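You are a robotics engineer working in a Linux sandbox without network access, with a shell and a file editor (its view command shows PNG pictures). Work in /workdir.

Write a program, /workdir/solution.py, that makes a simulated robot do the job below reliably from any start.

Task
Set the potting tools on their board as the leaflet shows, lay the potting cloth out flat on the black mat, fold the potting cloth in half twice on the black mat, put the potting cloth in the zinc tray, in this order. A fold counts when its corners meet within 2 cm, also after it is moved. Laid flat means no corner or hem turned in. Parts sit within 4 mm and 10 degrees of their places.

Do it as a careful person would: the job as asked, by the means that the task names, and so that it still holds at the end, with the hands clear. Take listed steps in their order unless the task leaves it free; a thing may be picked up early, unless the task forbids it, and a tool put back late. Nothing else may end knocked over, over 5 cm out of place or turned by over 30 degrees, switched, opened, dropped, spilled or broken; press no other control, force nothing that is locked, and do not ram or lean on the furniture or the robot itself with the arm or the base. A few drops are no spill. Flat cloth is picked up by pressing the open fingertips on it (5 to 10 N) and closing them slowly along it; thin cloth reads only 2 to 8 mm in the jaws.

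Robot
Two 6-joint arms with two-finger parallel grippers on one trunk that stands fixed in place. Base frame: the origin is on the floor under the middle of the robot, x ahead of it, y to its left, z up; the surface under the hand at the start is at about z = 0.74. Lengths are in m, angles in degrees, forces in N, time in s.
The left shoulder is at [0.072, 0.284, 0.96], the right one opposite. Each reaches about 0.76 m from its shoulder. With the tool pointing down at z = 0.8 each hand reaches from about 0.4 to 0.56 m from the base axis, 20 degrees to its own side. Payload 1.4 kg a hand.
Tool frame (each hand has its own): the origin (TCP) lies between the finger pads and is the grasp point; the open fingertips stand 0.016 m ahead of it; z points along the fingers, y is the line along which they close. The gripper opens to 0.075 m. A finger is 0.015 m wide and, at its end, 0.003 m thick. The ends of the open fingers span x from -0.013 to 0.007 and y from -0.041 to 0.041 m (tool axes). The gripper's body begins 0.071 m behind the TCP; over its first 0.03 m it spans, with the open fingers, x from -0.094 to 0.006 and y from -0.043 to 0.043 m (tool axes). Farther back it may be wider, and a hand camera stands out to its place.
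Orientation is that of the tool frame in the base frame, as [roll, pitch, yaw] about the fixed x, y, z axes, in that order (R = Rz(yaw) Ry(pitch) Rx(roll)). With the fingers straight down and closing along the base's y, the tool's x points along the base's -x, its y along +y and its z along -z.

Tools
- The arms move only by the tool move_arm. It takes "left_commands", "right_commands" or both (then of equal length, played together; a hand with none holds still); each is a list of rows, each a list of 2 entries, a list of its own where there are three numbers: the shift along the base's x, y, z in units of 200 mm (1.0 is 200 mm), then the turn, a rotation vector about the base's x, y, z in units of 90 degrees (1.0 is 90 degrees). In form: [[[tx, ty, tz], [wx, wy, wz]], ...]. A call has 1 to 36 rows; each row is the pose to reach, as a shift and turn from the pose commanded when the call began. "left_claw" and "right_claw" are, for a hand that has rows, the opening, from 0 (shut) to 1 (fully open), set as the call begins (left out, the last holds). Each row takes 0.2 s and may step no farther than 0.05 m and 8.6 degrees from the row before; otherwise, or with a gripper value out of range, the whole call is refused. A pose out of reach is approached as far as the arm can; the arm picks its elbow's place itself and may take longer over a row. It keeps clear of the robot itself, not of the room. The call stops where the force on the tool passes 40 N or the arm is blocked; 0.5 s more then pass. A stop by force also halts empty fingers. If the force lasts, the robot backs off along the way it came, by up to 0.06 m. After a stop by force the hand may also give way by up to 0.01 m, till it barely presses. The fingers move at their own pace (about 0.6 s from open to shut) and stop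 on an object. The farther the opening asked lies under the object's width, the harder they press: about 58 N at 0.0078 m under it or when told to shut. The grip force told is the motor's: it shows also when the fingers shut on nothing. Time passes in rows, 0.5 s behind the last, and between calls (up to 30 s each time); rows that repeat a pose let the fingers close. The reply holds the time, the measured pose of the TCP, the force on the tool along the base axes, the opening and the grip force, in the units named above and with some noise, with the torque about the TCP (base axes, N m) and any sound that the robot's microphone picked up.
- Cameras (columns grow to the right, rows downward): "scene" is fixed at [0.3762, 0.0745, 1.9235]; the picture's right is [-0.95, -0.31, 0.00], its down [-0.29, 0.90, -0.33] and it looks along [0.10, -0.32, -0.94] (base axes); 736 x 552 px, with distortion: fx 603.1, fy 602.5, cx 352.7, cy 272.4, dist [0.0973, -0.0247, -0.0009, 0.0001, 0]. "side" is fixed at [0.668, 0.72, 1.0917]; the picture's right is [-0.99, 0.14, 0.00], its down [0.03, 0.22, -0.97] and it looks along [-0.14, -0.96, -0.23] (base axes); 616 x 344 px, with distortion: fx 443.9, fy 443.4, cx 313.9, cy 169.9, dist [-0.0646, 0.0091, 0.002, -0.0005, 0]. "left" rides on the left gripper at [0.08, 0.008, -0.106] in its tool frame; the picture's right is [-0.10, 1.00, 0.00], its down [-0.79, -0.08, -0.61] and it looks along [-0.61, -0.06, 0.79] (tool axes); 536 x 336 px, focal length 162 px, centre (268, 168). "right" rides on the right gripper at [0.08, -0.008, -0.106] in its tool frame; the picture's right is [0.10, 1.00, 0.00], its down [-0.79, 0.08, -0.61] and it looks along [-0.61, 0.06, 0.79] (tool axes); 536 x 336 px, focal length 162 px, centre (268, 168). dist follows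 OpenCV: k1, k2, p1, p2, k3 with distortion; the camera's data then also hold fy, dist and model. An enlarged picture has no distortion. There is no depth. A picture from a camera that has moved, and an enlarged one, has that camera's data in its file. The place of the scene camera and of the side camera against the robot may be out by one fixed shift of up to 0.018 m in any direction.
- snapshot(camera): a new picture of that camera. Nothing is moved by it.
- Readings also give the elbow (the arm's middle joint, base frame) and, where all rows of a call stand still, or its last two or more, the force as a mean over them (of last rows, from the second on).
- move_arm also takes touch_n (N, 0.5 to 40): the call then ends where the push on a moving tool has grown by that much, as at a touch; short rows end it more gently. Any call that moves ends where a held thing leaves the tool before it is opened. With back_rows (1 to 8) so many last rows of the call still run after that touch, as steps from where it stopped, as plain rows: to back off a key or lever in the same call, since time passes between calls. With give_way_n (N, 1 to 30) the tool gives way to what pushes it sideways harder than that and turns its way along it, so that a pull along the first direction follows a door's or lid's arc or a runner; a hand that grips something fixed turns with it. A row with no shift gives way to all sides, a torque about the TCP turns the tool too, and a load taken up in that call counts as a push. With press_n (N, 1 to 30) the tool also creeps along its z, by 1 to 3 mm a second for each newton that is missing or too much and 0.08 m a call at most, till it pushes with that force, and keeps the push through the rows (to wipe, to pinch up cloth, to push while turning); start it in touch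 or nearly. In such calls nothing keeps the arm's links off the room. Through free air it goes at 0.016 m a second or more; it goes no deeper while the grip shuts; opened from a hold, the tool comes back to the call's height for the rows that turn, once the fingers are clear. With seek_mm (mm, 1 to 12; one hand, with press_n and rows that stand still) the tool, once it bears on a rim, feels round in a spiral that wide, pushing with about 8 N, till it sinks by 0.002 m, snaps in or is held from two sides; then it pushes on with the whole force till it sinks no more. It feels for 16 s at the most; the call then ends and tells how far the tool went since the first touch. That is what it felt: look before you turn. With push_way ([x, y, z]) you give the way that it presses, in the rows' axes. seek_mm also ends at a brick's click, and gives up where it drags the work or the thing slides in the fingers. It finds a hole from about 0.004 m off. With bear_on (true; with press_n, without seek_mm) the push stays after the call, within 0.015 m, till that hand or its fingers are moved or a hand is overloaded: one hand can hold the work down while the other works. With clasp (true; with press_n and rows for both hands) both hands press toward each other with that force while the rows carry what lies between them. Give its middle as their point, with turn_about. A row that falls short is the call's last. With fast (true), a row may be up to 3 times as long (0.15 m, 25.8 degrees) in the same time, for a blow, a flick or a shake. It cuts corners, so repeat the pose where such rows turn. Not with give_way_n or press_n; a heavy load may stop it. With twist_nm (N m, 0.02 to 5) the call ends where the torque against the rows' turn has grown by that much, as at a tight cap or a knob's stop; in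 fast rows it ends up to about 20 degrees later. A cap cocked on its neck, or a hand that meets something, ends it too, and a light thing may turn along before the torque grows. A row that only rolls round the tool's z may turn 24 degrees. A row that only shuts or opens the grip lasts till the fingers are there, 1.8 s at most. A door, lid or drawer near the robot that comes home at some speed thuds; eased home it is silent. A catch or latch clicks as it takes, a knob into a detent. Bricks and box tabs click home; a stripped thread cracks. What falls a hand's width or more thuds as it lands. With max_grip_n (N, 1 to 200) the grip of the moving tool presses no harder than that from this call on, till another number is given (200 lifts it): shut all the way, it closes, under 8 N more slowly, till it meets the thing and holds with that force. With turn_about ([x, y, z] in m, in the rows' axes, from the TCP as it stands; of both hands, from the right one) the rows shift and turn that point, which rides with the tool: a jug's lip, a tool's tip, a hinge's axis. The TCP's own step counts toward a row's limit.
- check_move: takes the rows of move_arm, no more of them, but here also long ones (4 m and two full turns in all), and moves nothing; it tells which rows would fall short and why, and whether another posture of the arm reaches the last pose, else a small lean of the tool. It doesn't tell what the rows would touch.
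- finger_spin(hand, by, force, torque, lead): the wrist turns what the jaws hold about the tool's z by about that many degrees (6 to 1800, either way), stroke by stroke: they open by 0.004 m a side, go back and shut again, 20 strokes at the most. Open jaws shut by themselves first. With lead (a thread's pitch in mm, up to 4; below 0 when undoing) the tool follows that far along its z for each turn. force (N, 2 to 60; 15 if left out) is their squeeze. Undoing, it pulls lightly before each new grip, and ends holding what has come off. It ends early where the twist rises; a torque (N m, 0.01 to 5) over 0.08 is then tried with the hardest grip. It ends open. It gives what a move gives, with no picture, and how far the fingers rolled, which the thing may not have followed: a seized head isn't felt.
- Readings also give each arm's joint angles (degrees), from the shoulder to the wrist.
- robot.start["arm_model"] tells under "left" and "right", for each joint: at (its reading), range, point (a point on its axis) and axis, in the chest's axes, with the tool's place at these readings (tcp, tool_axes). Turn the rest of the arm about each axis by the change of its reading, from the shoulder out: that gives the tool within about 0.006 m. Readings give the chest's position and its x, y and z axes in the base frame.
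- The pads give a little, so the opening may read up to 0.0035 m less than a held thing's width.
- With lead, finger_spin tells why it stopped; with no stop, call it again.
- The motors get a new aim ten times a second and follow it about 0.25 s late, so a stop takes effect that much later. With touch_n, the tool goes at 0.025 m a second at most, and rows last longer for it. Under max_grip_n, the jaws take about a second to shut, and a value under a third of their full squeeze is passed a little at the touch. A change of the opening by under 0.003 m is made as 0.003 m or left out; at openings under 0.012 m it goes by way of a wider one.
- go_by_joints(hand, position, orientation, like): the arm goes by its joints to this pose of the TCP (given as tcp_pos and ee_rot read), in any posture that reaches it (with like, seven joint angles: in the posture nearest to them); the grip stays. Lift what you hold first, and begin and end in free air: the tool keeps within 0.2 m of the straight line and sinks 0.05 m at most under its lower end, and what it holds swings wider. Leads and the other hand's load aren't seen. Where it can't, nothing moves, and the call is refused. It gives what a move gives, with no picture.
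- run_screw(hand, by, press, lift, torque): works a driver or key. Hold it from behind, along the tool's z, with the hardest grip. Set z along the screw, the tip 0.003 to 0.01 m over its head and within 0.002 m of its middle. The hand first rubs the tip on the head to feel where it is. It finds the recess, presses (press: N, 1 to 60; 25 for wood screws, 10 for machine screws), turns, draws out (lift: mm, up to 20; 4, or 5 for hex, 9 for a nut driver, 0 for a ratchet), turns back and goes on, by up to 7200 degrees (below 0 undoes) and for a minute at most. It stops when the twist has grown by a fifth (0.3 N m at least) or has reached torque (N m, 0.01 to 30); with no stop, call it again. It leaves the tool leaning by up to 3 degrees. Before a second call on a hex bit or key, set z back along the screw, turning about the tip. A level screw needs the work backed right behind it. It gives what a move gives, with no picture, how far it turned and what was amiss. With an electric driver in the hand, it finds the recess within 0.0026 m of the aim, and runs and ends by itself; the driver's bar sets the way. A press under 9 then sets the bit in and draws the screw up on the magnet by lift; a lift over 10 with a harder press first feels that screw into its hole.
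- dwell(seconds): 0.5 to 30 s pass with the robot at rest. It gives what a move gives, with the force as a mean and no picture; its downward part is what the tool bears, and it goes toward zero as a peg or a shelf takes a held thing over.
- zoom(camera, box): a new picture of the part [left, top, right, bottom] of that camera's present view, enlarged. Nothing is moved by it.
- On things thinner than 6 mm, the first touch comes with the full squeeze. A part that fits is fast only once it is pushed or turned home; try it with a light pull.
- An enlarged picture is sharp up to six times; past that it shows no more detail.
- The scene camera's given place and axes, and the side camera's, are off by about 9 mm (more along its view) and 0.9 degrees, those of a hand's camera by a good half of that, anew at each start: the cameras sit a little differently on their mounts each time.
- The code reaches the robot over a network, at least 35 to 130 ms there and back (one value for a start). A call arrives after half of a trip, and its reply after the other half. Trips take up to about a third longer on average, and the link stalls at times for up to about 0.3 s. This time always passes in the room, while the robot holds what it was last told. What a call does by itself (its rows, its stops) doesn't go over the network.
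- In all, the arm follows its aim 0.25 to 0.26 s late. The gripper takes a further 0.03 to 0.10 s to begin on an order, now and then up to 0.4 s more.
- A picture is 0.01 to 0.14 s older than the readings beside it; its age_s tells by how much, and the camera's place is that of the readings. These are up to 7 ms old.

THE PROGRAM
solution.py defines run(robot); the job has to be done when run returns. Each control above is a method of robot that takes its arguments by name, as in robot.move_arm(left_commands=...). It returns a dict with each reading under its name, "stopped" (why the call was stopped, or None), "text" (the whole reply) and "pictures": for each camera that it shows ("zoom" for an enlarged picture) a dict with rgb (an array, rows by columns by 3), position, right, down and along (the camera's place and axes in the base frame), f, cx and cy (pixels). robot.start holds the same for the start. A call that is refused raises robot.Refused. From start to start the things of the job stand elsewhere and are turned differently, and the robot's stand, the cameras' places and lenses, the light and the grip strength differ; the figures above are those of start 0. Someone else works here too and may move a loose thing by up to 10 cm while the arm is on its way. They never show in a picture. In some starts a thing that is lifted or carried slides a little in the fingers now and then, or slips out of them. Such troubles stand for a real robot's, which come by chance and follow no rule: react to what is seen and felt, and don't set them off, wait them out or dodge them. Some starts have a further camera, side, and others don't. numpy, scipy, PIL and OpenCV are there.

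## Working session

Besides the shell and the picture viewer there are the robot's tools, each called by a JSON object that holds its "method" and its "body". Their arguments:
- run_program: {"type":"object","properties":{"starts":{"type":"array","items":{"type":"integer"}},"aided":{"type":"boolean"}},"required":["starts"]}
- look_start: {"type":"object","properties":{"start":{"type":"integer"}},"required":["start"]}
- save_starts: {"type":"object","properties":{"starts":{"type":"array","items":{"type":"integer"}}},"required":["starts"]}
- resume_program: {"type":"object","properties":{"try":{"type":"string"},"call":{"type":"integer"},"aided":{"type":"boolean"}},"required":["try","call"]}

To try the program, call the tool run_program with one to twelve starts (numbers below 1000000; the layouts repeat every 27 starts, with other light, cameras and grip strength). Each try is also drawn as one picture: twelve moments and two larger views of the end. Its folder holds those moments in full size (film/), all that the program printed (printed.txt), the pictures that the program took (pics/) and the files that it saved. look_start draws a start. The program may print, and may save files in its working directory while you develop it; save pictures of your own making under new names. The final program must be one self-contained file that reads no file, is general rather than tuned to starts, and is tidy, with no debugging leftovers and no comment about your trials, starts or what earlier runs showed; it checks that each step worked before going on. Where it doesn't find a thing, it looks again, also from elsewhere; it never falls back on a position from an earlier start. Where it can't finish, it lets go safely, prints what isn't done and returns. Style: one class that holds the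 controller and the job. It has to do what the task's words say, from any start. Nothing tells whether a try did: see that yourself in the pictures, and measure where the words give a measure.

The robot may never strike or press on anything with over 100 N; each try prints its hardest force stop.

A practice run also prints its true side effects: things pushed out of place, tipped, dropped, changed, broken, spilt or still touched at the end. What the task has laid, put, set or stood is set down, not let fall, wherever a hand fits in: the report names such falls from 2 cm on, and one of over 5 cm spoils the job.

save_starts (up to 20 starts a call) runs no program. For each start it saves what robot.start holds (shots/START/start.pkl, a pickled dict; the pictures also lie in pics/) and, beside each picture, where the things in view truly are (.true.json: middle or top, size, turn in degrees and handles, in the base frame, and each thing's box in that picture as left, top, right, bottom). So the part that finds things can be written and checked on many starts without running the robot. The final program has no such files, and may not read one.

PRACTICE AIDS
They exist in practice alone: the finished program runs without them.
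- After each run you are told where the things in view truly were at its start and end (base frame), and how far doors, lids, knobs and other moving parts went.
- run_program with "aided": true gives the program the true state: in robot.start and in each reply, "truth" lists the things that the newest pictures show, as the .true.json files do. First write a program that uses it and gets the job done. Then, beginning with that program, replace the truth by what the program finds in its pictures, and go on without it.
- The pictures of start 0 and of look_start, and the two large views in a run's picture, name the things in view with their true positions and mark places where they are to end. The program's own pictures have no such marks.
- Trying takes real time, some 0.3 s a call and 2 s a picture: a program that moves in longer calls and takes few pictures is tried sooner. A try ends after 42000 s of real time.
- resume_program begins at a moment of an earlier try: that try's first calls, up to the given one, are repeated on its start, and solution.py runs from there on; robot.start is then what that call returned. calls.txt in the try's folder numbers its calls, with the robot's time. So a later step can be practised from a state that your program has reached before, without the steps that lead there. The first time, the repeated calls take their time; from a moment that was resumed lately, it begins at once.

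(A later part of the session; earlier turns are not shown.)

View /workdir/tmp/m.png

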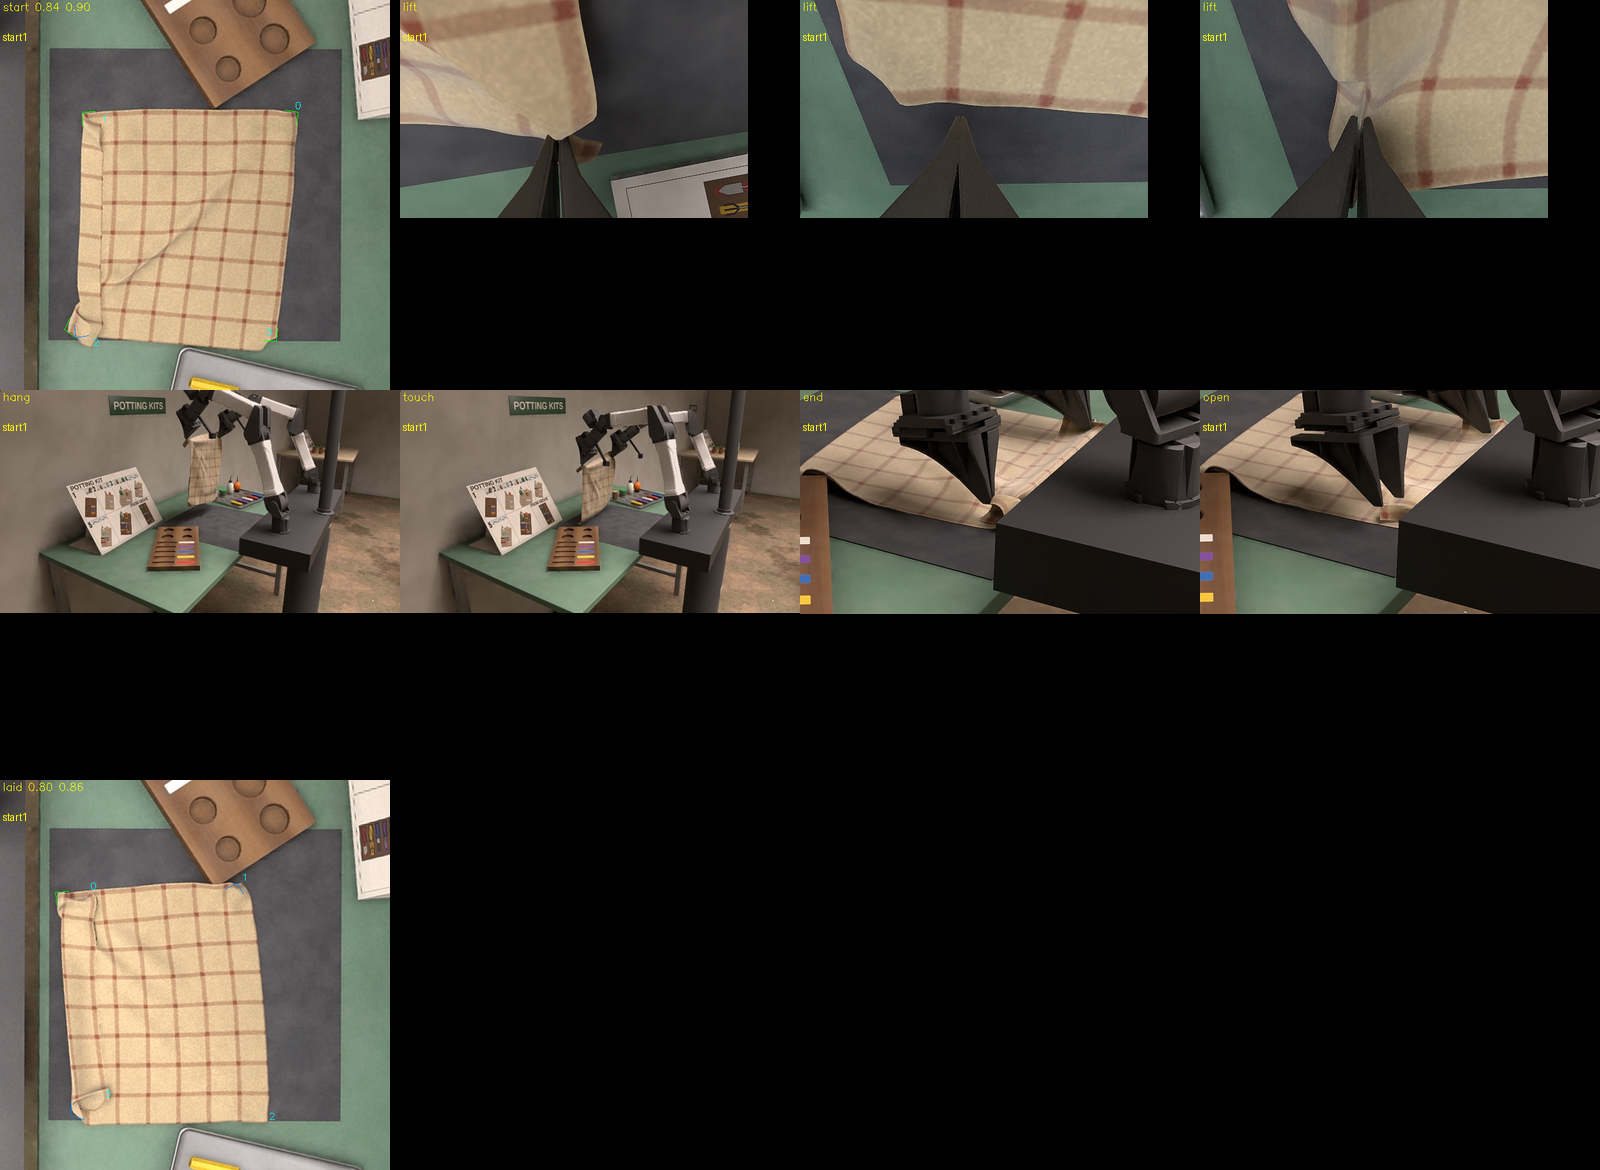

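```bash
cd /workdir
python3 - <<'EOF'
s=open('src/h_plan.py').read()
a=s.index('    def furniture(');b=s.index('    def clearance(')
s=s[:a]+'''    def furniture(self):
        F = self.table_frame()
        found = {"board": [solid(shifted(self.board, -UP * 0.02), (*BOARD_HALF, 0.02))],
                 "tray": [solid(self.tray, (*TRAY_HALF, TRAY_RIM))],
                 "leaflet": [solid(F @ pose(turn([0, 0.55, 0]), [0.38, 0.335, 0.1]), (0.06, 0.25, 0.17))],
                 "wall": [solid(F @ pose(p=[0.97, 0, 0]), (0.5, 3, 3))]}
        found.update(self.dev_things)
        return found

'''+s[b:]
a=s.index('    def travel(');b=s.index('        def room(route)')
s=s[:a]+'''    def way_to(self, hand, goal, gap=0.0, load=None, skip=()):
        """Joint path to these motor angles, by way of a raised posture where the direct way is not clear."""
        start, width = self.motor_angles(hand), max(gap, self.gap(hand))

'''+s[b:]
s=s.replace('''        path = [q for a, b in zip(route, route[1:]) for q in self.swing(hand, b, a)]
        return self.play({hand: path}, None if load is not None else {hand: gap}, free=True, **options)
''','''        return [q for a, b in zip(route, route[1:]) for q in self.swing(hand, b, a)]

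    def travel(self, hand, T, gap=None, load=None, skip=(), **options):
        """Takes an arm clear of everything to a tool pose, setting its opening on the way."""
        path = self.way_to(hand, self.angles_for(hand, T)[0], gap or 0.0, load, skip)
        return self.play({hand: path}, None if gap is None else {hand: gap}, free=True, **options)

    def park(self, hands=HANDS):
        """Folds arms out to their sides, clear of the table and of the scene camera's view."""
        hands = [h for h in hands if np.abs(self.motor_angles(h) - PARKED).max() > 0.1]
        if hands:
            self.play({h: self.way_to(h, PARKED) if self.mat is not None else self.swing(h, PARKED) for h in hands}, free=True)

    def arms_apart(self, poses, gap=0.01):
        """Least distance between the two arms at these tool poses (n x 4 x 4 for each)."""
        balls, sets = hand_balls(gap)[::2], []
        for h in HANDS:
            links, radii = arm_balls(h, self.angles_for(h, poses[h])[0])
            sets.append(np.concatenate([placed(poses[h], balls[:, :3]), links], 1))
        radii = np.r_[balls[:, 3] + 0.004, radii]
        return (np.linalg.norm(sets[0][:, :, None] - sets[1][:, None], axis=3) - radii[:, None] - radii).min((1, 2))
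''')
s=s.replace('''            total += cost
        return plans, total''','''            total += cost
        if len(plans) == 2 and total < 50:
            total += 50 * (self.arms_apart({h: np.array(plans[h]) for h in HANDS}).min() < 0.01)
        return plans, total''')
open('src/h_plan.py','w').write(s)
s=open('src/g_arms.py').read()
a=s.index('    def park(');b=s.index('    def survey(')
s=s[:a]+s[b:]
s=s.replace("self.backdrop = self.mat_tone = None","self.backdrop = self.mat_tone = None\n        self.dev_things = {}")
open('src/g_arms.py','w').write(s)
s=open('src/c_body.py').read()
a=s.index('def push_offset(')
s=s[:a]+'''def give(hand, q):
    """How far a command must lie beyond the fingertips for each newton that they push straight down."""
    tips = np.array([apply(tool_pose(hand, q + d), FINGERTIP) for d in np.vstack([np.zeros(6), 1e-4 * np.eye(6)])])
    J = (tips[1:] - tips[0]) / 1e-4
    return -(J.T / STIFFNESS) @ J @ UP
'''
open('src/c_body.py','w').write(s)
s=open('src/e_cloth_vision.py').read()
s=s.replace('def cloth_view(origin, tones, unknown):','def cloth_view(origin, tones, unknown, near=None):')
s=s.replace('''    if not contours or max(map(cv2.contourArea, contours)) < 0.002 / PLAN_STEP ** 2:
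        return None
    contour = max(contours, key=cv2.contourArea)
''','''    contours = [c for c in contours if cv2.contourArea(c) > 0.002 / PLAN_STEP ** 2]
    if not contours:
        return None
    contour = max(contours, key=lambda c: cv2.contourArea(c) if near is None
                  else cv2.pointPolygonTest(c, ((near - origin) / PLAN_STEP).tolist(), True))
''')
s=s.replace("own=float(own), stripes","own=float(own), index=i, stripes")
s+='''

def grip_by_corner(view, corner, along, gap, play=0.5):
    """The place next to a corner where both fingertips, closing about along a heading, stand on the cloth."""
    places = corner.tip + box_grid((0, 0), (0.07, 0.07), 0.002)[:, :2]
    best = None
    for off in np.linspace(-play, play, 5):
        u = direction(along + off)
        prints = np.array([a * (gap / 2 + 0.0015) * u + b * across(u) for a in (-1, 1) for b in (-0.006, 0.006)])
        margin = plan_sample(view, view.depth, places[:, None] + prints).min(1)
        cost = np.linalg.norm(places - corner.tip, axis=1) + 20 * np.maximum(0.005 - margin, 0) + 0.025 * abs(off)
        if best is None or cost.min() < best.cost:
            best = NS(point=places[cost.argmin()], along=along + off, cost=float(cost.min()))
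    return best


def hem_between(view, a, b):
    """Whether the outline runs nearly straight from one corner to the other."""
    count, u = len(view.outline), unit(b.tip - a.tip)
    for start, end in ((a.index, b.index), (b.index, a.index)):
        arc = view.outline[(start + np.arange((end - start) % count + 1)) % count]
        if np.abs((arc - a.tip) @ across(u)).max() < 0.03:
            return True
    return False
'''
open('src/e_cloth_vision.py','w').write(s)
EOF
cat > src/p_cloth.py <<'EOF'

    # ------------------------------------------------------------ handling the cloth

    def zoom_on(self, name, points):
        """An enlarged picture that holds these points."""
        if name in HANDS:
            whole = NS(T=self.where(name) @ true_mount(name, self.errors[name]), **HAND_LENS)
        else:
            whole = moved_camera(self.scene, self.scene_pose)
        pixels, size = project(whole, points), 2 * whole.c + 1 if name in HANDS else whole.rgb.shape[1::-1]
        return self.picture(name, [*np.clip(pixels.min(0), 0, np.subtract(size, 30)), *np.clip(pixels.max(0), 30, size)])

    def look_at_cloth(self, name="scene", near=None, half=0.36):
        """The cloth as a camera shows it round the mat or round a place, or None."""
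        grid = lift_to(plan_points(self.mat[:2, 3] if near is None else near, half), MAT_Z + 0.002)
        cam = self.zoom_on(name, grid[::len(grid) - 1, ::len(grid) - 1].reshape(-1, 3))
        hidden = cam.covered.astype(np.uint8)
        paint_hull(hidden, cam, apply(self.board, box_corners([0, 0, -0.01], [*BOARD_HALF + 0.003, 0.011])))
        for part in [s for parts in self.dev_things.values() for s in parts]:
            paint_hull(hidden, cam, apply(part.T, box_corners([0, 0, 0], part.half + part.radius * np.array([1, 1, 0]))))
        pixels = project(cam, grid)
        tones, unknown = sample(cam.tones, pixels), (sample(hidden, pixels) > 0) | ~in_view(cam, pixels)
        unknown[[0, -1]] = unknown[:, [0, -1]] = True
        unknown |= apply(inverse(self.table_frame()), grid)[..., 0] < -MAT_HALF[0] - 0.012
        on_mat = (np.abs(apply(inverse(self.mat), grid)[..., :2]) < MAT_HALF).all(2)
        bare = on_mat & ~unknown & (tones[..., 0] - tones[..., 1] < 0.13)
        if bare.sum() > 2000:
            tones[..., :2] -= np.median(tones[bare], 0)[:2] - 0.02
        view = cloth_view(grid[0, 0, :2], tones, unknown, near)
        if view: view.rgb = sample(cam.rgb, pixels); view.tones = tones; view.unk = unknown  # DEV
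        return view

    def pinch_pose(self, hand, point, along, gap, play=0.2):
        """The best tool pose that sets both fingertips on the mat, closing about along a heading, and its cost."""
        options = [(off, hand_axes(along + off + side, lean)) for off in np.linspace(-play, play, 3)
                   for side in (-math.pi / 2, math.pi / 2) for lean in np.radians(np.arange(-32, 37, 4))]
        T = tip_poses(np.array([R for _, R in options]), lift_to(point, MAT_Z))
        slack, room = self.pose_quality(hand, T, gap, skip=("table", OTHER[hand]))
        slack = np.minimum(slack, self.angles_for(hand, pose(p=0.06 * UP) @ T)[1])
        cost = (3 * np.abs([off for off, _ in options]) + 4 * (1 + T[:, 2, 2]) + 4 * np.maximum(0.25 - slack, 0)
                + 60 * np.maximum(0.025 - room, 0) + 50 * ((slack < 0.03) | (room < 0.006)))
        return T[cost.argmin()], float(cost.min())

    def work_jaws(self, hands, gap, rows=1, **options):
        """Sets the opening while the arms keep their aim."""
        call = {}
        for h in hands:
            call[h + "_commands"], call[h + "_claw"] = [[[0, 0, 0], [0, 0, 0]]] * rows, min(1.0, gap / FULL_GAP)
        self.reading = self.robot.move_arm(**call, **options)
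        if self.reading["stopped"]:
            for h in hands:
                self.aim[h], self.aim_lost[h] = self.motor_angles(h), True

    def pressing(self, hand, force, steps):
        """Presses the fingertips down while the jaws go through steps of (opening, rows, grip)."""
        aimed, lead = tool_pose(hand, self.aim[hand]), give(hand, self.motor_angles(hand))
        for gap, rows, grip in steps:
            self.work_jaws([hand], gap, rows, max_grip_n=grip, press_n=force, push_way=unit(lead).tolist())
            self.trail.append(self.tip(hand))  # DEV
        if not self.reading["stopped"]:
            tip = apply(tool_pose(hand, self.motor_angles(hand)), FINGERTIP)
            depth = (tip[2] + (force + 3) * lead[2] - apply(aimed, FINGERTIP)[2]) / lead[2]
            self.aim[hand], self.aim_lost[hand] = solve_arm(hand, shifted(aimed, depth * lead))[0], True

    def pinch(self, hand, T, gap):
        """Presses the open fingertips on the cloth and shuts them slowly; tells whether they hold cloth."""
        self.follow({hand: [shifted(T, 0.012 * UP)]}, 0.03)
        self.settle(hand, shifted(T, 0.012 * UP), 0.0015, 2)
        self.follow({hand: [shifted(T, 0.002 * UP)]}, 0.008, free=False, still=0)
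        self.trail = [self.tip(hand)]  # DEV
        self.pressing(hand, 7, [(gap, 2, 6), (0, 1, 6), (0, 1, 25)])
        self.follow({hand: [shifted(self.where(hand), 0.025 * UP)]}, 0.015)
        log('   pinch', hand, 'lean', round(np.degrees(np.arccos(-T[2, 2]))), self.gap(hand), np.round((np.array(self.trail + [self.tip(hand)]) - apply(T, FINGERTIP)) * 1e3).astype(int).tolist())  # DEV
        return self.holds_cloth(hand)

    def holds_cloth(self, hand):
        return 0.001 < self.gap(hand) < 0.02

    def let_go(self, hands, gap=0.04):
        self.work_jaws(hands, gap)
        self.follow({h: [shifted(self.where(h), 0.07 * UP)] for h in hands}, 0.025, still=0)

    def stretch(self, longest):
        """Draws the hands apart until the cloth between them is taut; gives the length that it has between them."""
        poses = {h: self.where(h) for h in HANDS}
        span = self.tip("left") - self.tip("right")
        wanted = reached = norm(span)
        while wanted < longest and wanted - reached < 0.02 and all(map(self.holds_cloth, HANDS)):
            wanted += 0.03
            self.follow({h: [shifted(poses[h], SIDE[h] * unit(span) * (wanted - norm(span)) / 2)] for h in HANDS}, 0.02, free=False)
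            reached = norm(self.tip("left") - self.tip("right"))
        log('   stretch %.3f -> %.3f %.3f' % (norm(span), wanted, reached), self.gap('left'), self.gap('right'))  # DEV
        return reached - 0.6 * (wanted - reached)

    # ------------------------------------------------------------ laying the cloth down

    def ground_costs(self):
        """A map of how unfit each place round the mat is for the cloth, and one of the room that a hand has there."""
        grid = box_grid(self.mat[:2, 3], (0.6, 0.6), 0.01, MAT_Z + 0.008)
        parts = self.furniture()
        tall = [s for name, group in self.dev_things.items() for s in group if s.half[2] > 0.015]

        def away(solids, z=0.0):
            return np.min([distance_to(s, grid + z * UP) for s in solids] + [np.ones(len(grid))], 0)

        def within(distance, margin):
            return np.clip(1 - distance / margin, 0, 1)

        off_mat = distance_to(solid(self.mat, (*MAT_HALF, 0.1)), grid)
        platform = away([solid(pose(p=PLATFORM[0]), PLATFORM[1] + [0, 0, 0.1])])
        front = apply(inverse(self.table_frame()), grid)[:, 0] + MAT_HALF[0] + 0.012
        cost = (np.clip(off_mat / 0.015 + 0.5, 0, 1) + 8 * np.maximum(off_mat, 0) + 6 * within(away(parts["tray"]), 0.015)
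                + 15 * within(away(parts["board"]), 0.02) + 15 * within(away(tall), 0.06) + 6 * within(platform, 0.02)
                + 6 * within(away(parts["leaflet"], 0.03), 0.02) + 4 * within(front, 0.01))
        room = np.min([away(parts["tray"] + parts["board"]), away(tall) - 0.03, platform - 0.02, front + 0.01], 0)
        return NS(origin=grid[0, :2], cost=cost.reshape(121, 121), room=room.reshape(121, 121))

    def lay_options(self, hands, span, outline, drag):
        """Places to lay the cloth, best first. The hands end a span apart; outline(s) is the cloth's half width s behind them."""
        ground = self.ground_costs()

        def lookup(layer, points):
            i = np.clip(np.round((points - ground.origin) / 0.01).astype(int), 0, 120)
            return layer[i[..., 0], i[..., 1]]

        behind, widths = np.array(outline).T
        s = np.linspace(behind[0], behind[-1], 13)
        shape = np.array([(-b, w * k) for b, w in zip(s, np.interp(s, behind, widths)) for k in np.linspace(-1, 1, 13)])
        trail = shape[-13:] - [drag, 0]
        middles = box_grid(self.mat[:2, 3], (0.15, 0.15), 0.01)[:, :2]
        options = []
        for way in heading(self.mat[:, 0]) + np.radians(np.arange(0, 360, 10)):
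            m = direction(way)
            axes, fronts = np.array([m, across(m)]), middles + m * behind[-1] / 2
            common = (lookup(ground.cost, fronts[:, None] + shape @ axes).mean(1)
                      + 0.04 * lookup(ground.cost, fronts[:, None] + trail @ axes).mean(1)
                      + 0.1 * np.linalg.norm(middles - self.mat[:2, 3], axis=1))
            for side in (1, -1) if len(hands) == 2 else (0,):
                if side * m[0] < -0.2:
                    continue
                cost, ends = common + 0.1 * (1 - side * m[0]) * abs(side), {}
                for h in hands:
                    ends[h] = fronts + side * SIDE[h] * across(m) * span / 2
                    last, first = (np.linalg.norm(p - SHOULDER[h][:2], axis=1) for p in (ends[h], ends[h] - m * behind[-1]))
                    cost = cost + (4 * np.maximum(last - 0.63, 0) + 20 * np.maximum(last - 0.68, 0) + 6 * np.maximum(0.2 - last, 0)
                                   + 3 * np.maximum(first - 0.63, 0) + 20 * np.maximum(first - 0.72, 0) + 6 * np.maximum(0.19 - first, 0)
                                   + 12 * np.maximum(0.03 - lookup(ground.room, ends[h]), 0))
                k = cost.argmin()
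                options.append(NS(cost=float(cost[k]), way=m, side=side, ends={h: ends[h][k] for h in hands}))
        return sorted(options, key=lambda o: o.cost)

    def lay_route(self, end, way, length, drag, ground=MAT_Z):
        """Where a hand goes to trail hanging cloth of this length onto the ground and to end at a place."""
        steps = [(-length - drag - 0.015, length + 0.035), (-length - drag, length - 0.02), (-length + 0.02, length - 0.04),
                 (-0.025, 0.025), (0.0, 0.005)]
        return [np.r_[end + s * way, ground + z] for s, z in steps]

    def lay_down(self, options, length, grips):
        """Takes the hanging cloth to the first place that the arms can serve and lays it there; gives that place."""
        starts = {h: self.where(h) for h in grips}
        for option, drag in [(o, d) for o in options[:4] for d in (0.07, 0.035, 0.0)] + [(o, 0.0) for o in options[4:12]]:
            routes = {h: self.lay_route(option.ends[h], option.way, length, drag) for h in grips}
            if any(distance_to(solid(pose(p=PLATFORM[0]), PLATFORM[1] + [0, 0, 1]), r[0]) < 0.025 for r in routes.values()):
                continue
            axes = {h: [turn([0, 0, heading(-option.way) - grips[h].inward]) @ grips[h].axes] * 5 for h in grips}
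            plans, cost = self.plan_routes(starts, routes, axes)
            if cost < 50:
                log('   lay', 'way %.0f' % np.degrees(heading(option.way)), 'cost %.2f %.1f' % (option.cost, cost), 'drag', drag, 'len %.2f' % length, list(option.ends.values()))  # DEV
                self.follow(plans, 0.03, free=False)
                return option
        return None

    # ------------------------------------------------------------ spreading the cloth

    def choose_grips(self, view, trailing, rng, noise):
        """The two points of the outline that are most worth holding, each with its hand."""
        def worth(c):
            out = c.tip - view.middle
            return (c.own + 0.25 * np.clip((2.0 - c.angle) / 0.5, 0, 1) + 1.5 * norm(out) + rng.normal(0, noise)
                    + (0.3 * np.clip(unit(out) @ trailing, -0.5, 0.5) if trailing is not None else 0))

        rated = [(worth(c), c) for c in view.corners]
        pairs = []
        for (worth_a, a), (worth_b, b) in itertools.permutations(rated, 2):
            span = a.tip - b.tip
            length = norm(span)
            score = worth_a + worth_b - 8 * max(0.2 - length, 0) - 0.35 * (1 - span[1] / length)
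            if view.share > 0.35:
                score += 0.6 * (0.28 < length < 0.41 and hem_between(view, a, b)) - 1.2 * (length > 0.42)
            if span[1] > -0.3 * length and length > 0.1:
                pairs.append((score, {"left": a, "right": b}))
        best = None
        for score, pair in sorted(pairs, key=lambda p: -p[0])[:10]:
            if best is not None and score < best[0]:
                break
            grips = {h: self.corner_grip(h, view, pair[h], pair[OTHER[h]].tip) for h in HANDS}
            score -= sum(0.15 * g.effort + 8 * max(g.cost - 0.04, 0) for g in grips.values())
            if max(g.effort for g in grips.values()) < 50 and (best is None or score > best[0]):
                if self.arms_apart({h: grips[h].pose[None] for h in HANDS}, PINCH_GAP).min() > 0.015:
                    best = (score, grips)
        return best and best[1]

    def corner_grip(self, hand, view, corner, toward):
        """A pinch at a corner that closes along the hem leading toward another place."""
        other = unit(toward - corner.tip)
        along = max(corner.sides, key=lambda s: s @ other) if corner.angle > 1.1 else unit(sum(corner.sides))
        best = None
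        for k, way in enumerate([along, unit(sum(corner.sides)), across(along)]):
            grip = grip_by_corner(view, corner, heading(way), PINCH_GAP, 0.0 if corner.own > 0.5 and k != 1 else 0.5)
            grip.pose, grip.effort = self.pinch_pose(hand, grip.point, grip.along, PINCH_GAP)
            grip.effort += 1.5 * k
            best = grip if best is None or grip.effort < best.effort else best
            if best.effort < 1.5:
                break
        best.corner, best.toward, best.axes = corner, toward, best.pose[:3, :3]
        return best

    def take_corner(self, hand, grip):
        """Looks at a corner once more and pinches it; gives the grip that holds, or None."""
        for attempt in range(3):
            view = self.look_at_cloth("scene", grip.corner.tip, 0.12)
            seen = [c for c in (view.corners if view else []) if norm(c.tip - grip.corner.tip) < 0.045]
            if not seen:
                self.travel(hand, shifted(grip.pose, 0.1 * UP), PINCH_GAP)
                view = self.look_at_cloth(hand, grip.corner.tip, 0.1)
                seen = [c for c in (view.corners if view else []) if norm(c.tip - grip.corner.tip) < 0.045]
                log('   hand cam', hand, len(seen))  # DEV
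            if seen:
                corner = min(seen, key=lambda c: norm(c.tip - grip.corner.tip) - 0.015 * c.own)
                again = self.corner_grip(hand, view, corner, grip.toward)
                log('   moved', hand, np.round((again.point - grip.point) * 1e3), 'own %.1f' % corner.own)  # DEV
                grip = again if again.effort < 50 else grip
            inside = unit(sum(grip.corner.sides))
            T = shifted(grip.pose, np.r_[0.006 * attempt * inside, 0])
            self.travel(hand, shifted(T, 0.07 * UP), PINCH_GAP + 0.005 * attempt, still=0)
            if self.pinch(hand, T, PINCH_GAP + 0.005 * attempt):
                return grip
            self.let_go([hand], PINCH_GAP)
        return None

    def spread_once(self, view, grips):
        """Takes the cloth by two corners, draws it taut and lays it down; gives the way that its free side trails."""
        held = {}
        for hand in sorted(grips, key=lambda h: -grips[h].corner.own):
            grip = self.take_corner(hand, grips[hand])
            if grip is None:
                break
            held[hand] = grip
            if len(held) == 1:
                self.carry({hand: [self.tip(hand) + np.r_[0.02 * unit(grip.toward - grip.point), 0]]}, still=0)
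        if len(held) < 2:
            if held: self.let_go(list(held))
            return None
        span = held["left"].point - held["right"].point
        middle = (held["left"].point + held["right"].point) / 2
        inward = across(unit(span))
        side = -np.sign((view.middle - middle) @ inward)
        firm = abs((view.middle - middle) @ inward) > 0.05
        width = norm(self.tip("left") - self.tip("right"))
        first = self.lay_options(HANDS, 0.28, [(-0.01, 0.185), (0.35, 0.185)], 0.07)[0]
        line = first.ends["left"] - first.ends["right"]
        over = (first.ends["left"] + first.ends["right"]) / 2 - 0.18 * first.way
        up = {h: np.r_[self.tip(h)[:2] + 0.3 * (view.middle - middle), MAT_Z + 0.16] for h in HANDS}
        high = {h: np.r_[over + SIDE[h] * unit(line) * max(width, min(width + 0.04, 0.2)) / 2, MAT_Z + 0.41] for h in HANDS}
        swing = turn([0, 0, wrap(heading(line) - heading(span))])
        if not self.carry({h: [up[h], high[h]] for h in HANDS}, {h: [held[h].axes, swing @ held[h].axes] for h in HANDS}):
            log('   NO LIFT')  # DEV
            self.let_go(HANDS)
            return None
        width = self.stretch(0.47)
        dev_hang(self)  # DEV
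        length = float(np.interp(width, [0.15, 0.25, 0.33, 0.40], [0.42, 0.355, 0.35, 0.27]))
        outline = [(-0.012, max(width / 2 + 0.04, 0.15)), (length, np.interp(width, [0.32, 0.38], [0.185, 0.02]))]
        options = self.lay_options(HANDS, width, outline, 0.07)
        for option in options:
            option.cost += (0.6 if firm else 0.0) * (option.side == side)
        options.sort(key=lambda o: o.cost)
        for h in HANDS:
            held[h].inward = heading(span) + options[0].side * math.pi / 2
        options = [o for o in options if o.side == options[0].side]
        log('   flip', firm, options[0].side == side)  # DEV
        laid = self.lay_down(options, length, held)
        dev_end(self)  # DEV
        self.let_go(HANDS)
        return laid and -laid.way
EOF
python3 - <<'EOF'
s=open('/workdir/src/e_cloth_vision.py').read()
s=s.replace("PLAN_STEP = 0.001\n","PLAN_STEP = 0.001\nPINCH_GAP = 0.04\n").replace("CLOTH_SIDE = 0.36","CLOTH_SIDE = 0.365")
open('/workdir/src/e_cloth_vision.py','w').write(s)
s=open('/workdir/src/c_body.py').read()
s=s.replace("MOUNT = {h: nominal_mount(h) for h in HANDS}\n","MOUNT = {h: nominal_mount(h) for h in HANDS}\nHAND_LENS = {\"f\": np.array([162.0, 162.0]), \"c\": np.array([267.5, 167.5]), \"dist\": np.zeros(5)}\n")
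open('/workdir/src/c_body.py','w').write(s)
EOF
python3 - <<'EOF'
import sys;sys.path.insert(0,'/workdir')
import os;os.chdir('/workdir')
from tr import *
for i in (0,1,5,9,20):
    p=start(i)['pictures'];print(i,[(k,p[k]['f'],p[k]['cx'],p[k]['rgb'].shape) for k in p])
t=truth(1);print(t['red mini spade']);print(t['squeeze bottle']);print(t['potting cloth'])
for i in range(27):
    t=truth(i);g=lambda n,k:[round(x,2) for x in t[n].get('centre',t[n].get('top'))[:2]] if n in t else None
    print(i,g('black mat',0),g('tool board',0),g('zinc tray',0),'side' in start(i)['pictures'],end=' | ')
EOF
```

```text
0 [('scene', 603.1, 352.7, (552, 736, 3)), ('right', 162.1, 268.0, (336, 536, 3)), ('left', 162.1, 268.0, (336, 536, 3)), ('side', 443.9, 313.9, (344, 616, 3))]
1 [('scene', 742.8, 352.7, (552, 736, 3)), ('right', 162.1, 268.0, (336, 536, 3)), ('left', 162.1, 268.0, (336, 536, 3)), ('side', 443.9, 313.9, (344, 616, 3))]
5 [('scene', 738.8, 352.7, (552, 736, 3)), ('right', 162.1, 268.0, (336, 536, 3)), ('left', 162.1, 268.0, (336, 536, 3)), ('side', 436.3, 313.9, (344, 616, 3))]
9 [('scene', 492.3, 352.7, (552, 736, 3)), ('right', 162.1, 268.0, (336, 536, 3)), ('left', 162.1, 268.0, (336, 536, 3)), ('side', 431.8, 313.9, (344, 616, 3))]
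20 [('scene', 742.8, 352.7, (552, 736, 3)), ('right', 162.1, 268.0, (336, 536, 3)), ('left', 162.1, 268.0, (336, 536, 3)), ('side', 443.9, 313.9, (344, 616, 3))]
{'name': 'red mini spade', 'centre': [0.462, -0.362, 0.753], 'size': [0.145, 0.022, 0.018], 'yaw': -13.0, 'tilt': 0, 'foot_top_z': [0.744, 0.762], 'box': [524, 262, 551, 325]}
{'name': 'squeeze bottle', 'centre': [0.593, -0.374, 0.807], 'size': [0.042, 0.042, 0.126], 'yaw': -103.0, 'tilt': 0, 'foot_top_z': [0.744, 0.87], 'box': [538, 216, 573, 245]}
{'name': 'potting cloth', 'centre': [0.44, 0.089, 0.764], 'corners': [[0.458, 0.184, 0.773], [0.339, 0.162, 0.743], [0.506, -0.05, 0.747], [0.554, 0.029, 0.743]], 'top_z': 0.805, 'own_corners': [[0.339, 0.162, 0.743], [0.428, 0.092, 0.743], [0.546, 0.012, 0.743], [0.366, 0.131, 0.77]], 'lies_open': 0.2, 'box': [281, 227, 394, 315]}
0 [0.38, -0.31] [0.71, -0.03] [0.21, -0.74] True | 1 [0.44, 0.1] [0.44, 0.43] [0.52, -0.32] True | 2 [0.39, 0.15] [0.34, 0.55] [0.52, -0.25] True | 3 [0.39, 0.15] [0.33, 0.52] [0.52, -0.2] True | 4 [0.54, 0.1] [0.46, 0.45] [0.52, -0.23] True | 5 [0.39, 0.05] [0.35, 0.42] [0.5, -0.34] True | 6 [0.38, 0.31] [0.2, 0.53] None True | 7 [0.49, 0.15] [0.51, 0.44] [0.47, -0.31] True | 8 [0.38, 0.24] [0.19, 0.48] None True | 9 [0.49, 0.15] [0.52, 0.43] [0.48, -0.31] True | 10 None [0.45, 0.5] [0.47, -0.13] True | 11 [0.44, 0.1] [0.43, 0.5] [0.53, -0.3] True | 12 [0.44, 0.1] [0.39, 0.42] [0.46, -0.29] True | 13 [0.44, 0.0] [0.42, 0.43] [0.44, -0.35] True | 14 [0.49, -0.05] [0.47, 0.24] [0.51, -0.49] True | 15 [0.49, 0.15] [0.48, 0.47] [0.51, -0.27] True | 16 [0.39, -0.05] [0.38, 0.27] [0.39, -0.49] True | 17 [0.49, -0.05] [0.46, 0.3] [0.55, -0.49] True | 18 [0.39, 0.15] [0.39, 0.49] [0.37, -0.32] True | 19 [0.49, 0.05] [0.51, 0.33] None True | 20 [0.39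, -0.05] [0.42, 0.35] [0.55, -0.37] True | 21 [0.44, 0.2] [0.48, 0.59] [0.47, -0.2] True | 22 [0.49, 0.05] [0.51, 0.34] [0.53, -0.29] True | 23 [0.44, 0.1] [0.51, 0.44] [0.52, -0.36] True | 24 [0.39, 0.15] [0.36, 0.55] [0.45, -0.3] True | 25 [0.39, 0.25] [0.4, 0.68] [0.55, -0.17] True | 26 [0.49, 0.0] [0.52, 0.33] [0.47, -0.43] True | 
```

```bash
cd /workdir && cat > mock.py <<'EOF'
# kinematic stand-in for the robot: catches crashes and infeasible plans offline
exec(open('/workdir/dev.py').read())
import time
def log(*a):
    if VERB: print(*a)
VERB=True
def dev_hang(j): pass
def dev_end(j): pass
def TT(t,z=None):
    c=t.get('centre',t.get('top'));return flat_pose(c[0],c[1],c[2] if z is None else z,math.radians(t['yaw']))
def layout(i):
    t={}
    for k in (i%27+27,i%27):
        if k<40: t.update(truth(k))
    for f in glob.glob('/workdir/tmp/truth_%d.pkl'%(i%27)): t={**pickle.load(open(f,'rb')),**t}
    return t
class Mock:
    class Refused(Exception): pass
    def __init__(s,i):
        s.start=start(i);s.cmd={h:read_pose(s.start,h) for h in HANDS};s.gap={h:.075 for h in HANDS};s.clock=0;s.tex=None;s.width=.002;s.maxspan=9;s.calls=0
    def read(s):
        r={'stopped':None,'clock':s.clock,'text':''};P={h:s.cmd[h].copy() for h in HANDS}
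        d=apply(P['left'],FINGERTIP)-apply(P['right'],FINGERTIP)
        if max(s.gap.values())<.005 and norm(d)>s.maxspan:
            for h in HANDS: P[h][:3,3]-=SIDE[h]*unit(d)*(norm(d)-s.maxspan)*.25
        for h in HANDS:
            r[h+'_tcp_pos']=P[h][:3,3].tolist();r[h+'_ee_rot']=Rotation.from_matrix(P[h][:3,:3]).as_euler('xyz',degrees=True).tolist();r[h+'_finger_gap']=s.gap[h];r[h+'_ft_force']=[0,0,0];r[h+'_grip_force']=0
        return r
    def move_arm(s,**k):
        s.calls+=1
        for h in HANDS:
            rows=k.get(h+'_commands')
            if rows is None: continue
            assert 1<=len(rows)<=36;A=s.cmd[h];last=A;m=3 if k.get('fast') else 1
            for t,w in rows:
                T=pose(turn(np.array(w)*math.pi/2)@A[:3,:3],A[:3,3]+np.array(t)*.2);S=inverse(last)@T
                assert norm(S[:3,3])<=.05*m and norm(turn_of(S))<=math.radians(8.6)*m,('row too long',norm(S[:3,3]),norm(turn_of(S)));last=T
                if solve_arm(h,T)[1]<-.05: log('   MOCK unreachable',h,T[:3,3])
            s.cmd[h]=last;n=len(rows)
            if h+'_claw' in k: s.gap[h]=max(s.width,k[h+'_claw']*.075)
        s.clock+=.2*n+.6;return s.read()
    def dwell(s,seconds): s.clock+=seconds;return s.read()
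    def cam(s,name,box=None):
        p=dict(s.start['pictures'][name]);h,w=p['rgb'].shape[:2]
        if name in HANDS:
            T=s.cmd[name]@MOUNT[name];p.update(position=T[:3,3],right=T[:3,0],down=T[:3,1],along=T[:3,2])
        if box is not None:
            assert box[2]>box[0] and box[3]>box[1] and box[0]>=0 and box[1]>=0 and box[2]<=w and box[3]<=h,box
            k=min(736/(box[2]-box[0]),736/(box[3]-box[1]));w,h=int(k*(box[2]-box[0])),int(k*(box[3]-box[1]))
            p.update(f=p['f']*k,fy=p.get('fy',p['f'])*k,cx=(p['cx']-box[0])*k,cy=(p['cy']-box[1])*k,dist=None)
        c=camera_of(p);P=on_plane(c,np.stack(np.meshgrid(np.arange(w),np.arange(h)),-1),MAT_Z)
        p['rgb']=sample(s.tex,(P[...,:2]-s.org)/.001);return p
    def snapshot(s,camera): return {'pictures':{camera:s.cam(camera)}}
    def zoom(s,camera,box): return {'pictures':{'zoom':s.cam(camera,box)}}
def mock_job(i):
    r=Mock(i);j=PottingJob(r);t=layout(i)
    j.band={h:np.zeros(6) for h in HANDS};j.calibrated=True;j.scene_pose=j.scene.T;j.gains={k:np.ones(3) for k in j.gains}
    j.park()
    j.mat=TT(t['black mat'],MAT_Z);j.board=TT(t['tool board'],BOARD_Z);j.tray=TT(t['zinc tray'],TRAY_Z)
    return j,t
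def board_talls(j):
    return {n:[solid(j.board@pose(p=[x,y,h/2-.01]),(0,0,h/2),r)] for n,x,y,r,h in (('blower',.041,.136,.025,.112),('bottle',-.043,.136,.021,.126),('spool',.041,.066,.019,.05),('tub',-.043,.066,.025,.047))}
def paint(j,rgb=None,mask=None,shift=(0,0),yaw=0):
    r=j.robot;r.org=j.mat[:2,3]-.6;G=lift_to(plan_points(j.mat[:2,3],.6),MAT_Z);tex=np.zeros(G.shape,np.uint8);tex[:]=TABLE_GREEN
    tex[(np.abs(apply(inverse(j.mat),G)[...,:2])<MAT_HALF).all(2)]=(75,73,75)
    if rgb is not None:
        px=(apply(inverse(flat_pose(*(j.mat[:2,3]+shift),0,yaw)),G)[...,:2])/.001+len(rgb)/2
        m=sample(mask,px)>.5;tex[m]=sample(rgb,px)[m]
    r.tex=tex
def saved_cloth(f):
    rgb=np.array(Image.open(f).convert('RGB'))[::-1].copy();c=NS(rgb=rgb);develop(c,colour_gain(rgb))
    unk=np.zeros((600,600),bool);unk[:,:62]=1
    unk|=cv2.dilate(cv2.morphologyEx(((c.tones[...,0]>.24)&(c.tones[...,2]<4.75)).astype(np.uint8),cv2.MORPH_OPEN,np.ones((25,25),np.uint8)),np.ones((9,9),np.uint8))>0
    return np.clip(c.image,0,255).astype(np.uint8),cloth_view(np.zeros(2),c.tones,unk).mask
EOF
cat > t15.py <<'EOF'
exec(open('mock.py').read())
S=[(saved_cloth('runs/014_start1/f_000.png'),.42),(saved_cloth('runs/015_start1/f_000.png'),.29),(saved_cloth('runs/015_start1/f_005.png'),.29)]
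for i in map(int,sys.argv[1:]):
  for (rgb,m),span in S:
    j,t=mock_job(i);j.dev_things=board_talls(j);paint(j,rgb,m);j.robot.maxspan=span;t0=time.time()
    v=j.look_at_cloth();g=j.choose_grips(v,None,np.random.default_rng(0),0)
    print('== layout',i,'share %.2f'%v.share,g and [(g[h].point,round(g[h].effort,1)) for h in HANDS],'%.1f'%(time.time()-t0))
    if g: print(j.spread_once(v,g),'%.1f'%(time.time()-t0),j.robot.clock)
EOF
python3 t15.py 1 16 2>&1 | grep -v "pinch\|moved"
```

```text
== layout 1 share 0.20 [(array([0.3649, 0.143 ]), 0.0), (array([0.5223, 0.0261]), 0.3)] 0.4
   MOCK unreachable right [0.5471 0.0394 0.8217]
   MOCK unreachable right [0.5471 0.0394 0.8342]
   MOCK unreachable right [0.5471 0.0394 0.8342]
   MOCK unreachable right [0.5435 0.0422 0.7903]
   MOCK unreachable right [0.536  0.0424 0.7463]
   MOCK unreachable right [0.5247 0.0396 0.7028]
   MOCK unreachable right [0.5159 0.0462 0.7028]
   MOCK unreachable right [0.5217 0.0507 0.6719]
   MOCK unreachable right [0.5259 0.0539 0.6407]
   MOCK unreachable right [0.5285 0.056  0.6093]
   MOCK unreachable right [0.5282 0.0559 0.6359]
   MOCK unreachable right [0.5285 0.056  0.6626]
   MOCK unreachable right [0.5289 0.0561 0.6894]
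   MOCK unreachable right [0.5286 0.0557 0.707 ]
   MOCK unreachable right [0.5283 0.0552 0.7246]
   MOCK unreachable right [0.5279 0.055  0.7422]
   MOCK unreachable left [0.4402 0.2065 1.2665]
   MOCK unreachable left [0.4402 0.2065 1.2665]
   MOCK unreachable left [0.4368 0.2026 1.2696]
   MOCK unreachable left [0.4365 0.2082 1.2711]
   MOCK unreachable left [0.437  0.2141 1.2718]
   MOCK unreachable left [0.4381 0.2206 1.2718]
   MOCK unreachable left [0.4381 0.2206 1.2718]
   MOCK unreachable left [0.4353 0.2124 1.2734]
   MOCK unreachable left [0.4347 0.2193 1.2754]
   MOCK unreachable left [0.4352 0.2267 1.2763]
   MOCK unreachable left [0.4362 0.2349 1.2763]
   MOCK unreachable left [0.4362 0.2349 1.2763]
   stretch 0.208 -> 0.478 0.452 0.002 0.002
   flip False False
   lay way 170 cost 0.03 8.0 drag 0.07 len 0.27 [array([0.311 , 0.3188]), array([ 0.2351, -0.1119])]
[ 0.9848 -0.1736] 2.1 54.20000000000002
== layout 1 share 0.52 [(array([0.2765, 0.3183]), 0.0), (array([0.4675, 0.1266]), 0.5)] 0.3
   MOCK unreachable right [0.4773 0.1381 0.7915]
   MOCK unreachable right [0.488  0.1494 0.8277]
   MOCK unreachable right [0.488  0.1494 0.8402]
   MOCK unreachable right [0.488  0.1494 0.8402]
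   MOCK unreachable right [0.4847 0.1552 0.801 ]
   MOCK unreachable right [0.4771 0.1563 0.7606]
   MOCK unreachable right [0.4653 0.1524 0.72  ]
   MOCK unreachable right [0.4803 0.1661 0.6826]
   MOCK unreachable right [0.4932 0.1772 0.645 ]
   MOCK unreachable right [0.4913 0.1723 0.6695]
   MOCK unreachable right [0.4896 0.1677 0.6941]
   MOCK unreachable right [0.4879 0.1631 0.7187]
   MOCK unreachable right [0.4863 0.1585 0.7434]
   MOCK unreachable right [0.4846 0.1539 0.768 ]
   MOCK unreachable right [0.4829 0.1493 0.7926]
   MOCK unreachable right [0.4812 0.1448 0.8173]
   MOCK unreachable right [0.4798 0.1292 0.8381]
   stretch 0.230 -> 0.350 0.325 0.002 0.002
   flip True False
   lay way 0 cost 0.47 8.2 drag 0.07 len 0.35 [array([0.6416, 0.1949]), array([ 0.6416, -0.1149])]
[-1. -0.] 1.9 47.800000000000004
== layout 1 share 0.87 [(array([0.5766, 0.2017]), 0.1), (array([ 0.5504, -0.0962]), 0.2)] 0.3
   MOCK unreachable left [0.5873 0.1983 0.7854]
   MOCK unreachable left [0.5973 0.1965 0.8125]
   MOCK unreachable left [0.5973 0.1965 0.825 ]
   MOCK unreachable left [0.5973 0.1965 0.825 ]
   MOCK unreachable left [0.5925 0.1923 0.7794]
   MOCK unreachable left [0.5803 0.1897 0.7334]
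   MOCK unreachable left [0.5793 0.1802 0.7333]
   MOCK unreachable right [ 0.5704 -0.086   0.8137]
   MOCK unreachable right [ 0.5704 -0.086   0.8262]
   MOCK unreachable right [ 0.5704 -0.086   0.8262]
   MOCK unreachable left [0.5938 0.1782 0.7088]
   MOCK unreachable left [0.6068 0.1765 0.6839]
   MOCK unreachable left [0.6181 0.1753 0.6586]
   MOCK unreachable left [0.6144 0.1755 0.674 ]
   MOCK unreachable left [0.6107 0.1756 0.6894]
   MOCK unreachable left [0.6053 0.1756 0.7126]
   MOCK unreachable left [0.5999 0.1756 0.7357]
   MOCK unreachable left [0.5945 0.1759 0.7589]
   MOCK unreachable left [0.5891 0.1756 0.782 ]
   MOCK unreachable right [ 0.5677 -0.0872  0.7842]
   MOCK unreachable right [ 0.5613 -0.0899  0.7424]
   MOCK unreachable right [ 0.5513 -0.0941  0.7012]
   MOCK unreachable right [ 0.5478 -0.0948  0.7089]
   MOCK unreachable right [ 0.5444 -0.0955  0.7167]
   MOCK unreachable right [ 0.539  -0.0955  0.7283]
   MOCK unreachable right [ 0.5336 -0.0956  0.7399]
   MOCK unreachable right [ 0.5282 -0.0956  0.7515]
   MOCK unreachable right [ 0.5228 -0.0956  0.7631]
   MOCK unreachable right [ 0.5174 -0.0957  0.7747]
   stretch 0.294 -> 0.384 0.351 0.002 0.002
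   flip True False
   lay way 0 cost 0.28 7.2 drag 0.07 len 0.35 [array([0.6302, 0.2157]), array([ 0.6302, -0.1157])]
   MOCK unreachable left [0.5531 0.2337 0.628 ]
   MOCK unreachable left [0.5738 0.2336 0.6072]
   MOCK unreachable left [0.5863 0.2336 0.5972]
   MOCK unreachable left [0.5987 0.2336 0.5872]
   MOCK unreachable left [0.5987 0.2336 0.5872]
   MOCK unreachable left [0.5987 0.2336 0.5872]
   MOCK unreachable left [0.5942 0.2341 0.5495]
   MOCK unreachable left [0.5833 0.2352 0.5124]
   MOCK unreachable left [0.5661 0.2371 0.4769]
   MOCK unreachable left [0.5427 0.2396 0.4438]
   MOCK unreachable left [0.5427 0.2396 0.4671]
   MOCK unreachable left [0.5427 0.2396 0.4904]
[-1. -0.] 2.1 55.0
== layout 16 share 0.20 [(array([ 0.3154, -0.007 ]), 0.0), (array([ 0.4726, -0.1244]), 0.0)] 0.4
   stretch 0.199 -> 0.469 0.448 0.002 0.002
   flip False False
   lay way -170 cost 0.04 6.8 drag 0.07 len 0.27 [array([0.2152, 0.1609]), array([ 0.2909, -0.2678])]
[0.9848 0.1736] 2.2 55.999999999999986
== layout 16 share 0.52 [(array([0.2255, 0.1676]), 0.7), (array([ 0.4182, -0.023 ]), 0.0)] 0.3
   stretch 0.237 -> 0.327 0.306 0.002 0.002
   flip True False
   lay way 0 cost 0.37 7.9 drag 0.035 len 0.35 [array([0.6121, 0.0371]), array([ 0.6121, -0.2571])]
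[-1. -0.] 1.8 45.20000000000001
== layout 16 share 0.87 [(array([0.527 , 0.0516]), 0.2), (array([ 0.4994, -0.2475]), 0.0)] 0.3
   MOCK unreachable left [0.5488 0.0362 0.814 ]
   MOCK unreachable left [0.5488 0.0362 0.8265]
   MOCK unreachable left [0.5488 0.0362 0.8265]
   MOCK unreachable left [0.5469 0.0356 0.784 ]
   MOCK unreachable left [0.5419 0.0365 0.7416]
   MOCK unreachable left [0.534  0.0391 0.6998]
   MOCK unreachable left [0.5338 0.0331 0.6998]
   MOCK unreachable left [0.5336 0.0272 0.6998]
   MOCK unreachable left [0.5317 0.0269 0.6653]
   MOCK unreachable left [0.5277 0.0277 0.6306]
   MOCK unreachable left [0.5214 0.0296 0.5959]
   MOCK unreachable left [0.5179 0.0292 0.6139]
   MOCK unreachable left [0.5144 0.0289 0.632 ]
   MOCK unreachable left [0.509  0.0289 0.659 ]
   MOCK unreachable left [0.5036 0.0289 0.6861]
   MOCK unreachable left [0.4979 0.0286 0.7131]
   MOCK unreachable left [0.4925 0.0287 0.7402]
   MOCK unreachable left [0.4895 0.0293 0.7537]
   MOCK unreachable left [0.4863 0.0296 0.7672]
   stretch 0.302 -> 0.422 0.401 0.002 0.002
   flip True False
   lay way 0 cost 0.02 5.4 drag 0.07 len 0.28 [array([0.588 , 0.1339]), array([ 0.588 , -0.2539])]
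   MOCK unreachable left [0.5279 0.1651 0.6127]
   MOCK unreachable left [0.5404 0.165  0.6027]
   MOCK unreachable left [0.5529 0.1649 0.5927]
   MOCK unreachable left [0.5529 0.1649 0.5927]
   MOCK unreachable left [0.5529 0.1649 0.5927]
   MOCK unreachable left [0.5456 0.1669 0.5564]
   MOCK unreachable left [0.5332 0.1702 0.5206]
   MOCK unreachable left [0.5157 0.175  0.4862]
   MOCK unreachable left [0.4932 0.1811 0.4539]
   MOCK unreachable left [0.4932 0.1811 0.4773]
   MOCK unreachable left [0.4932 0.1811 0.5006]
[-1. -0.] 1.8 55.39999999999999
```

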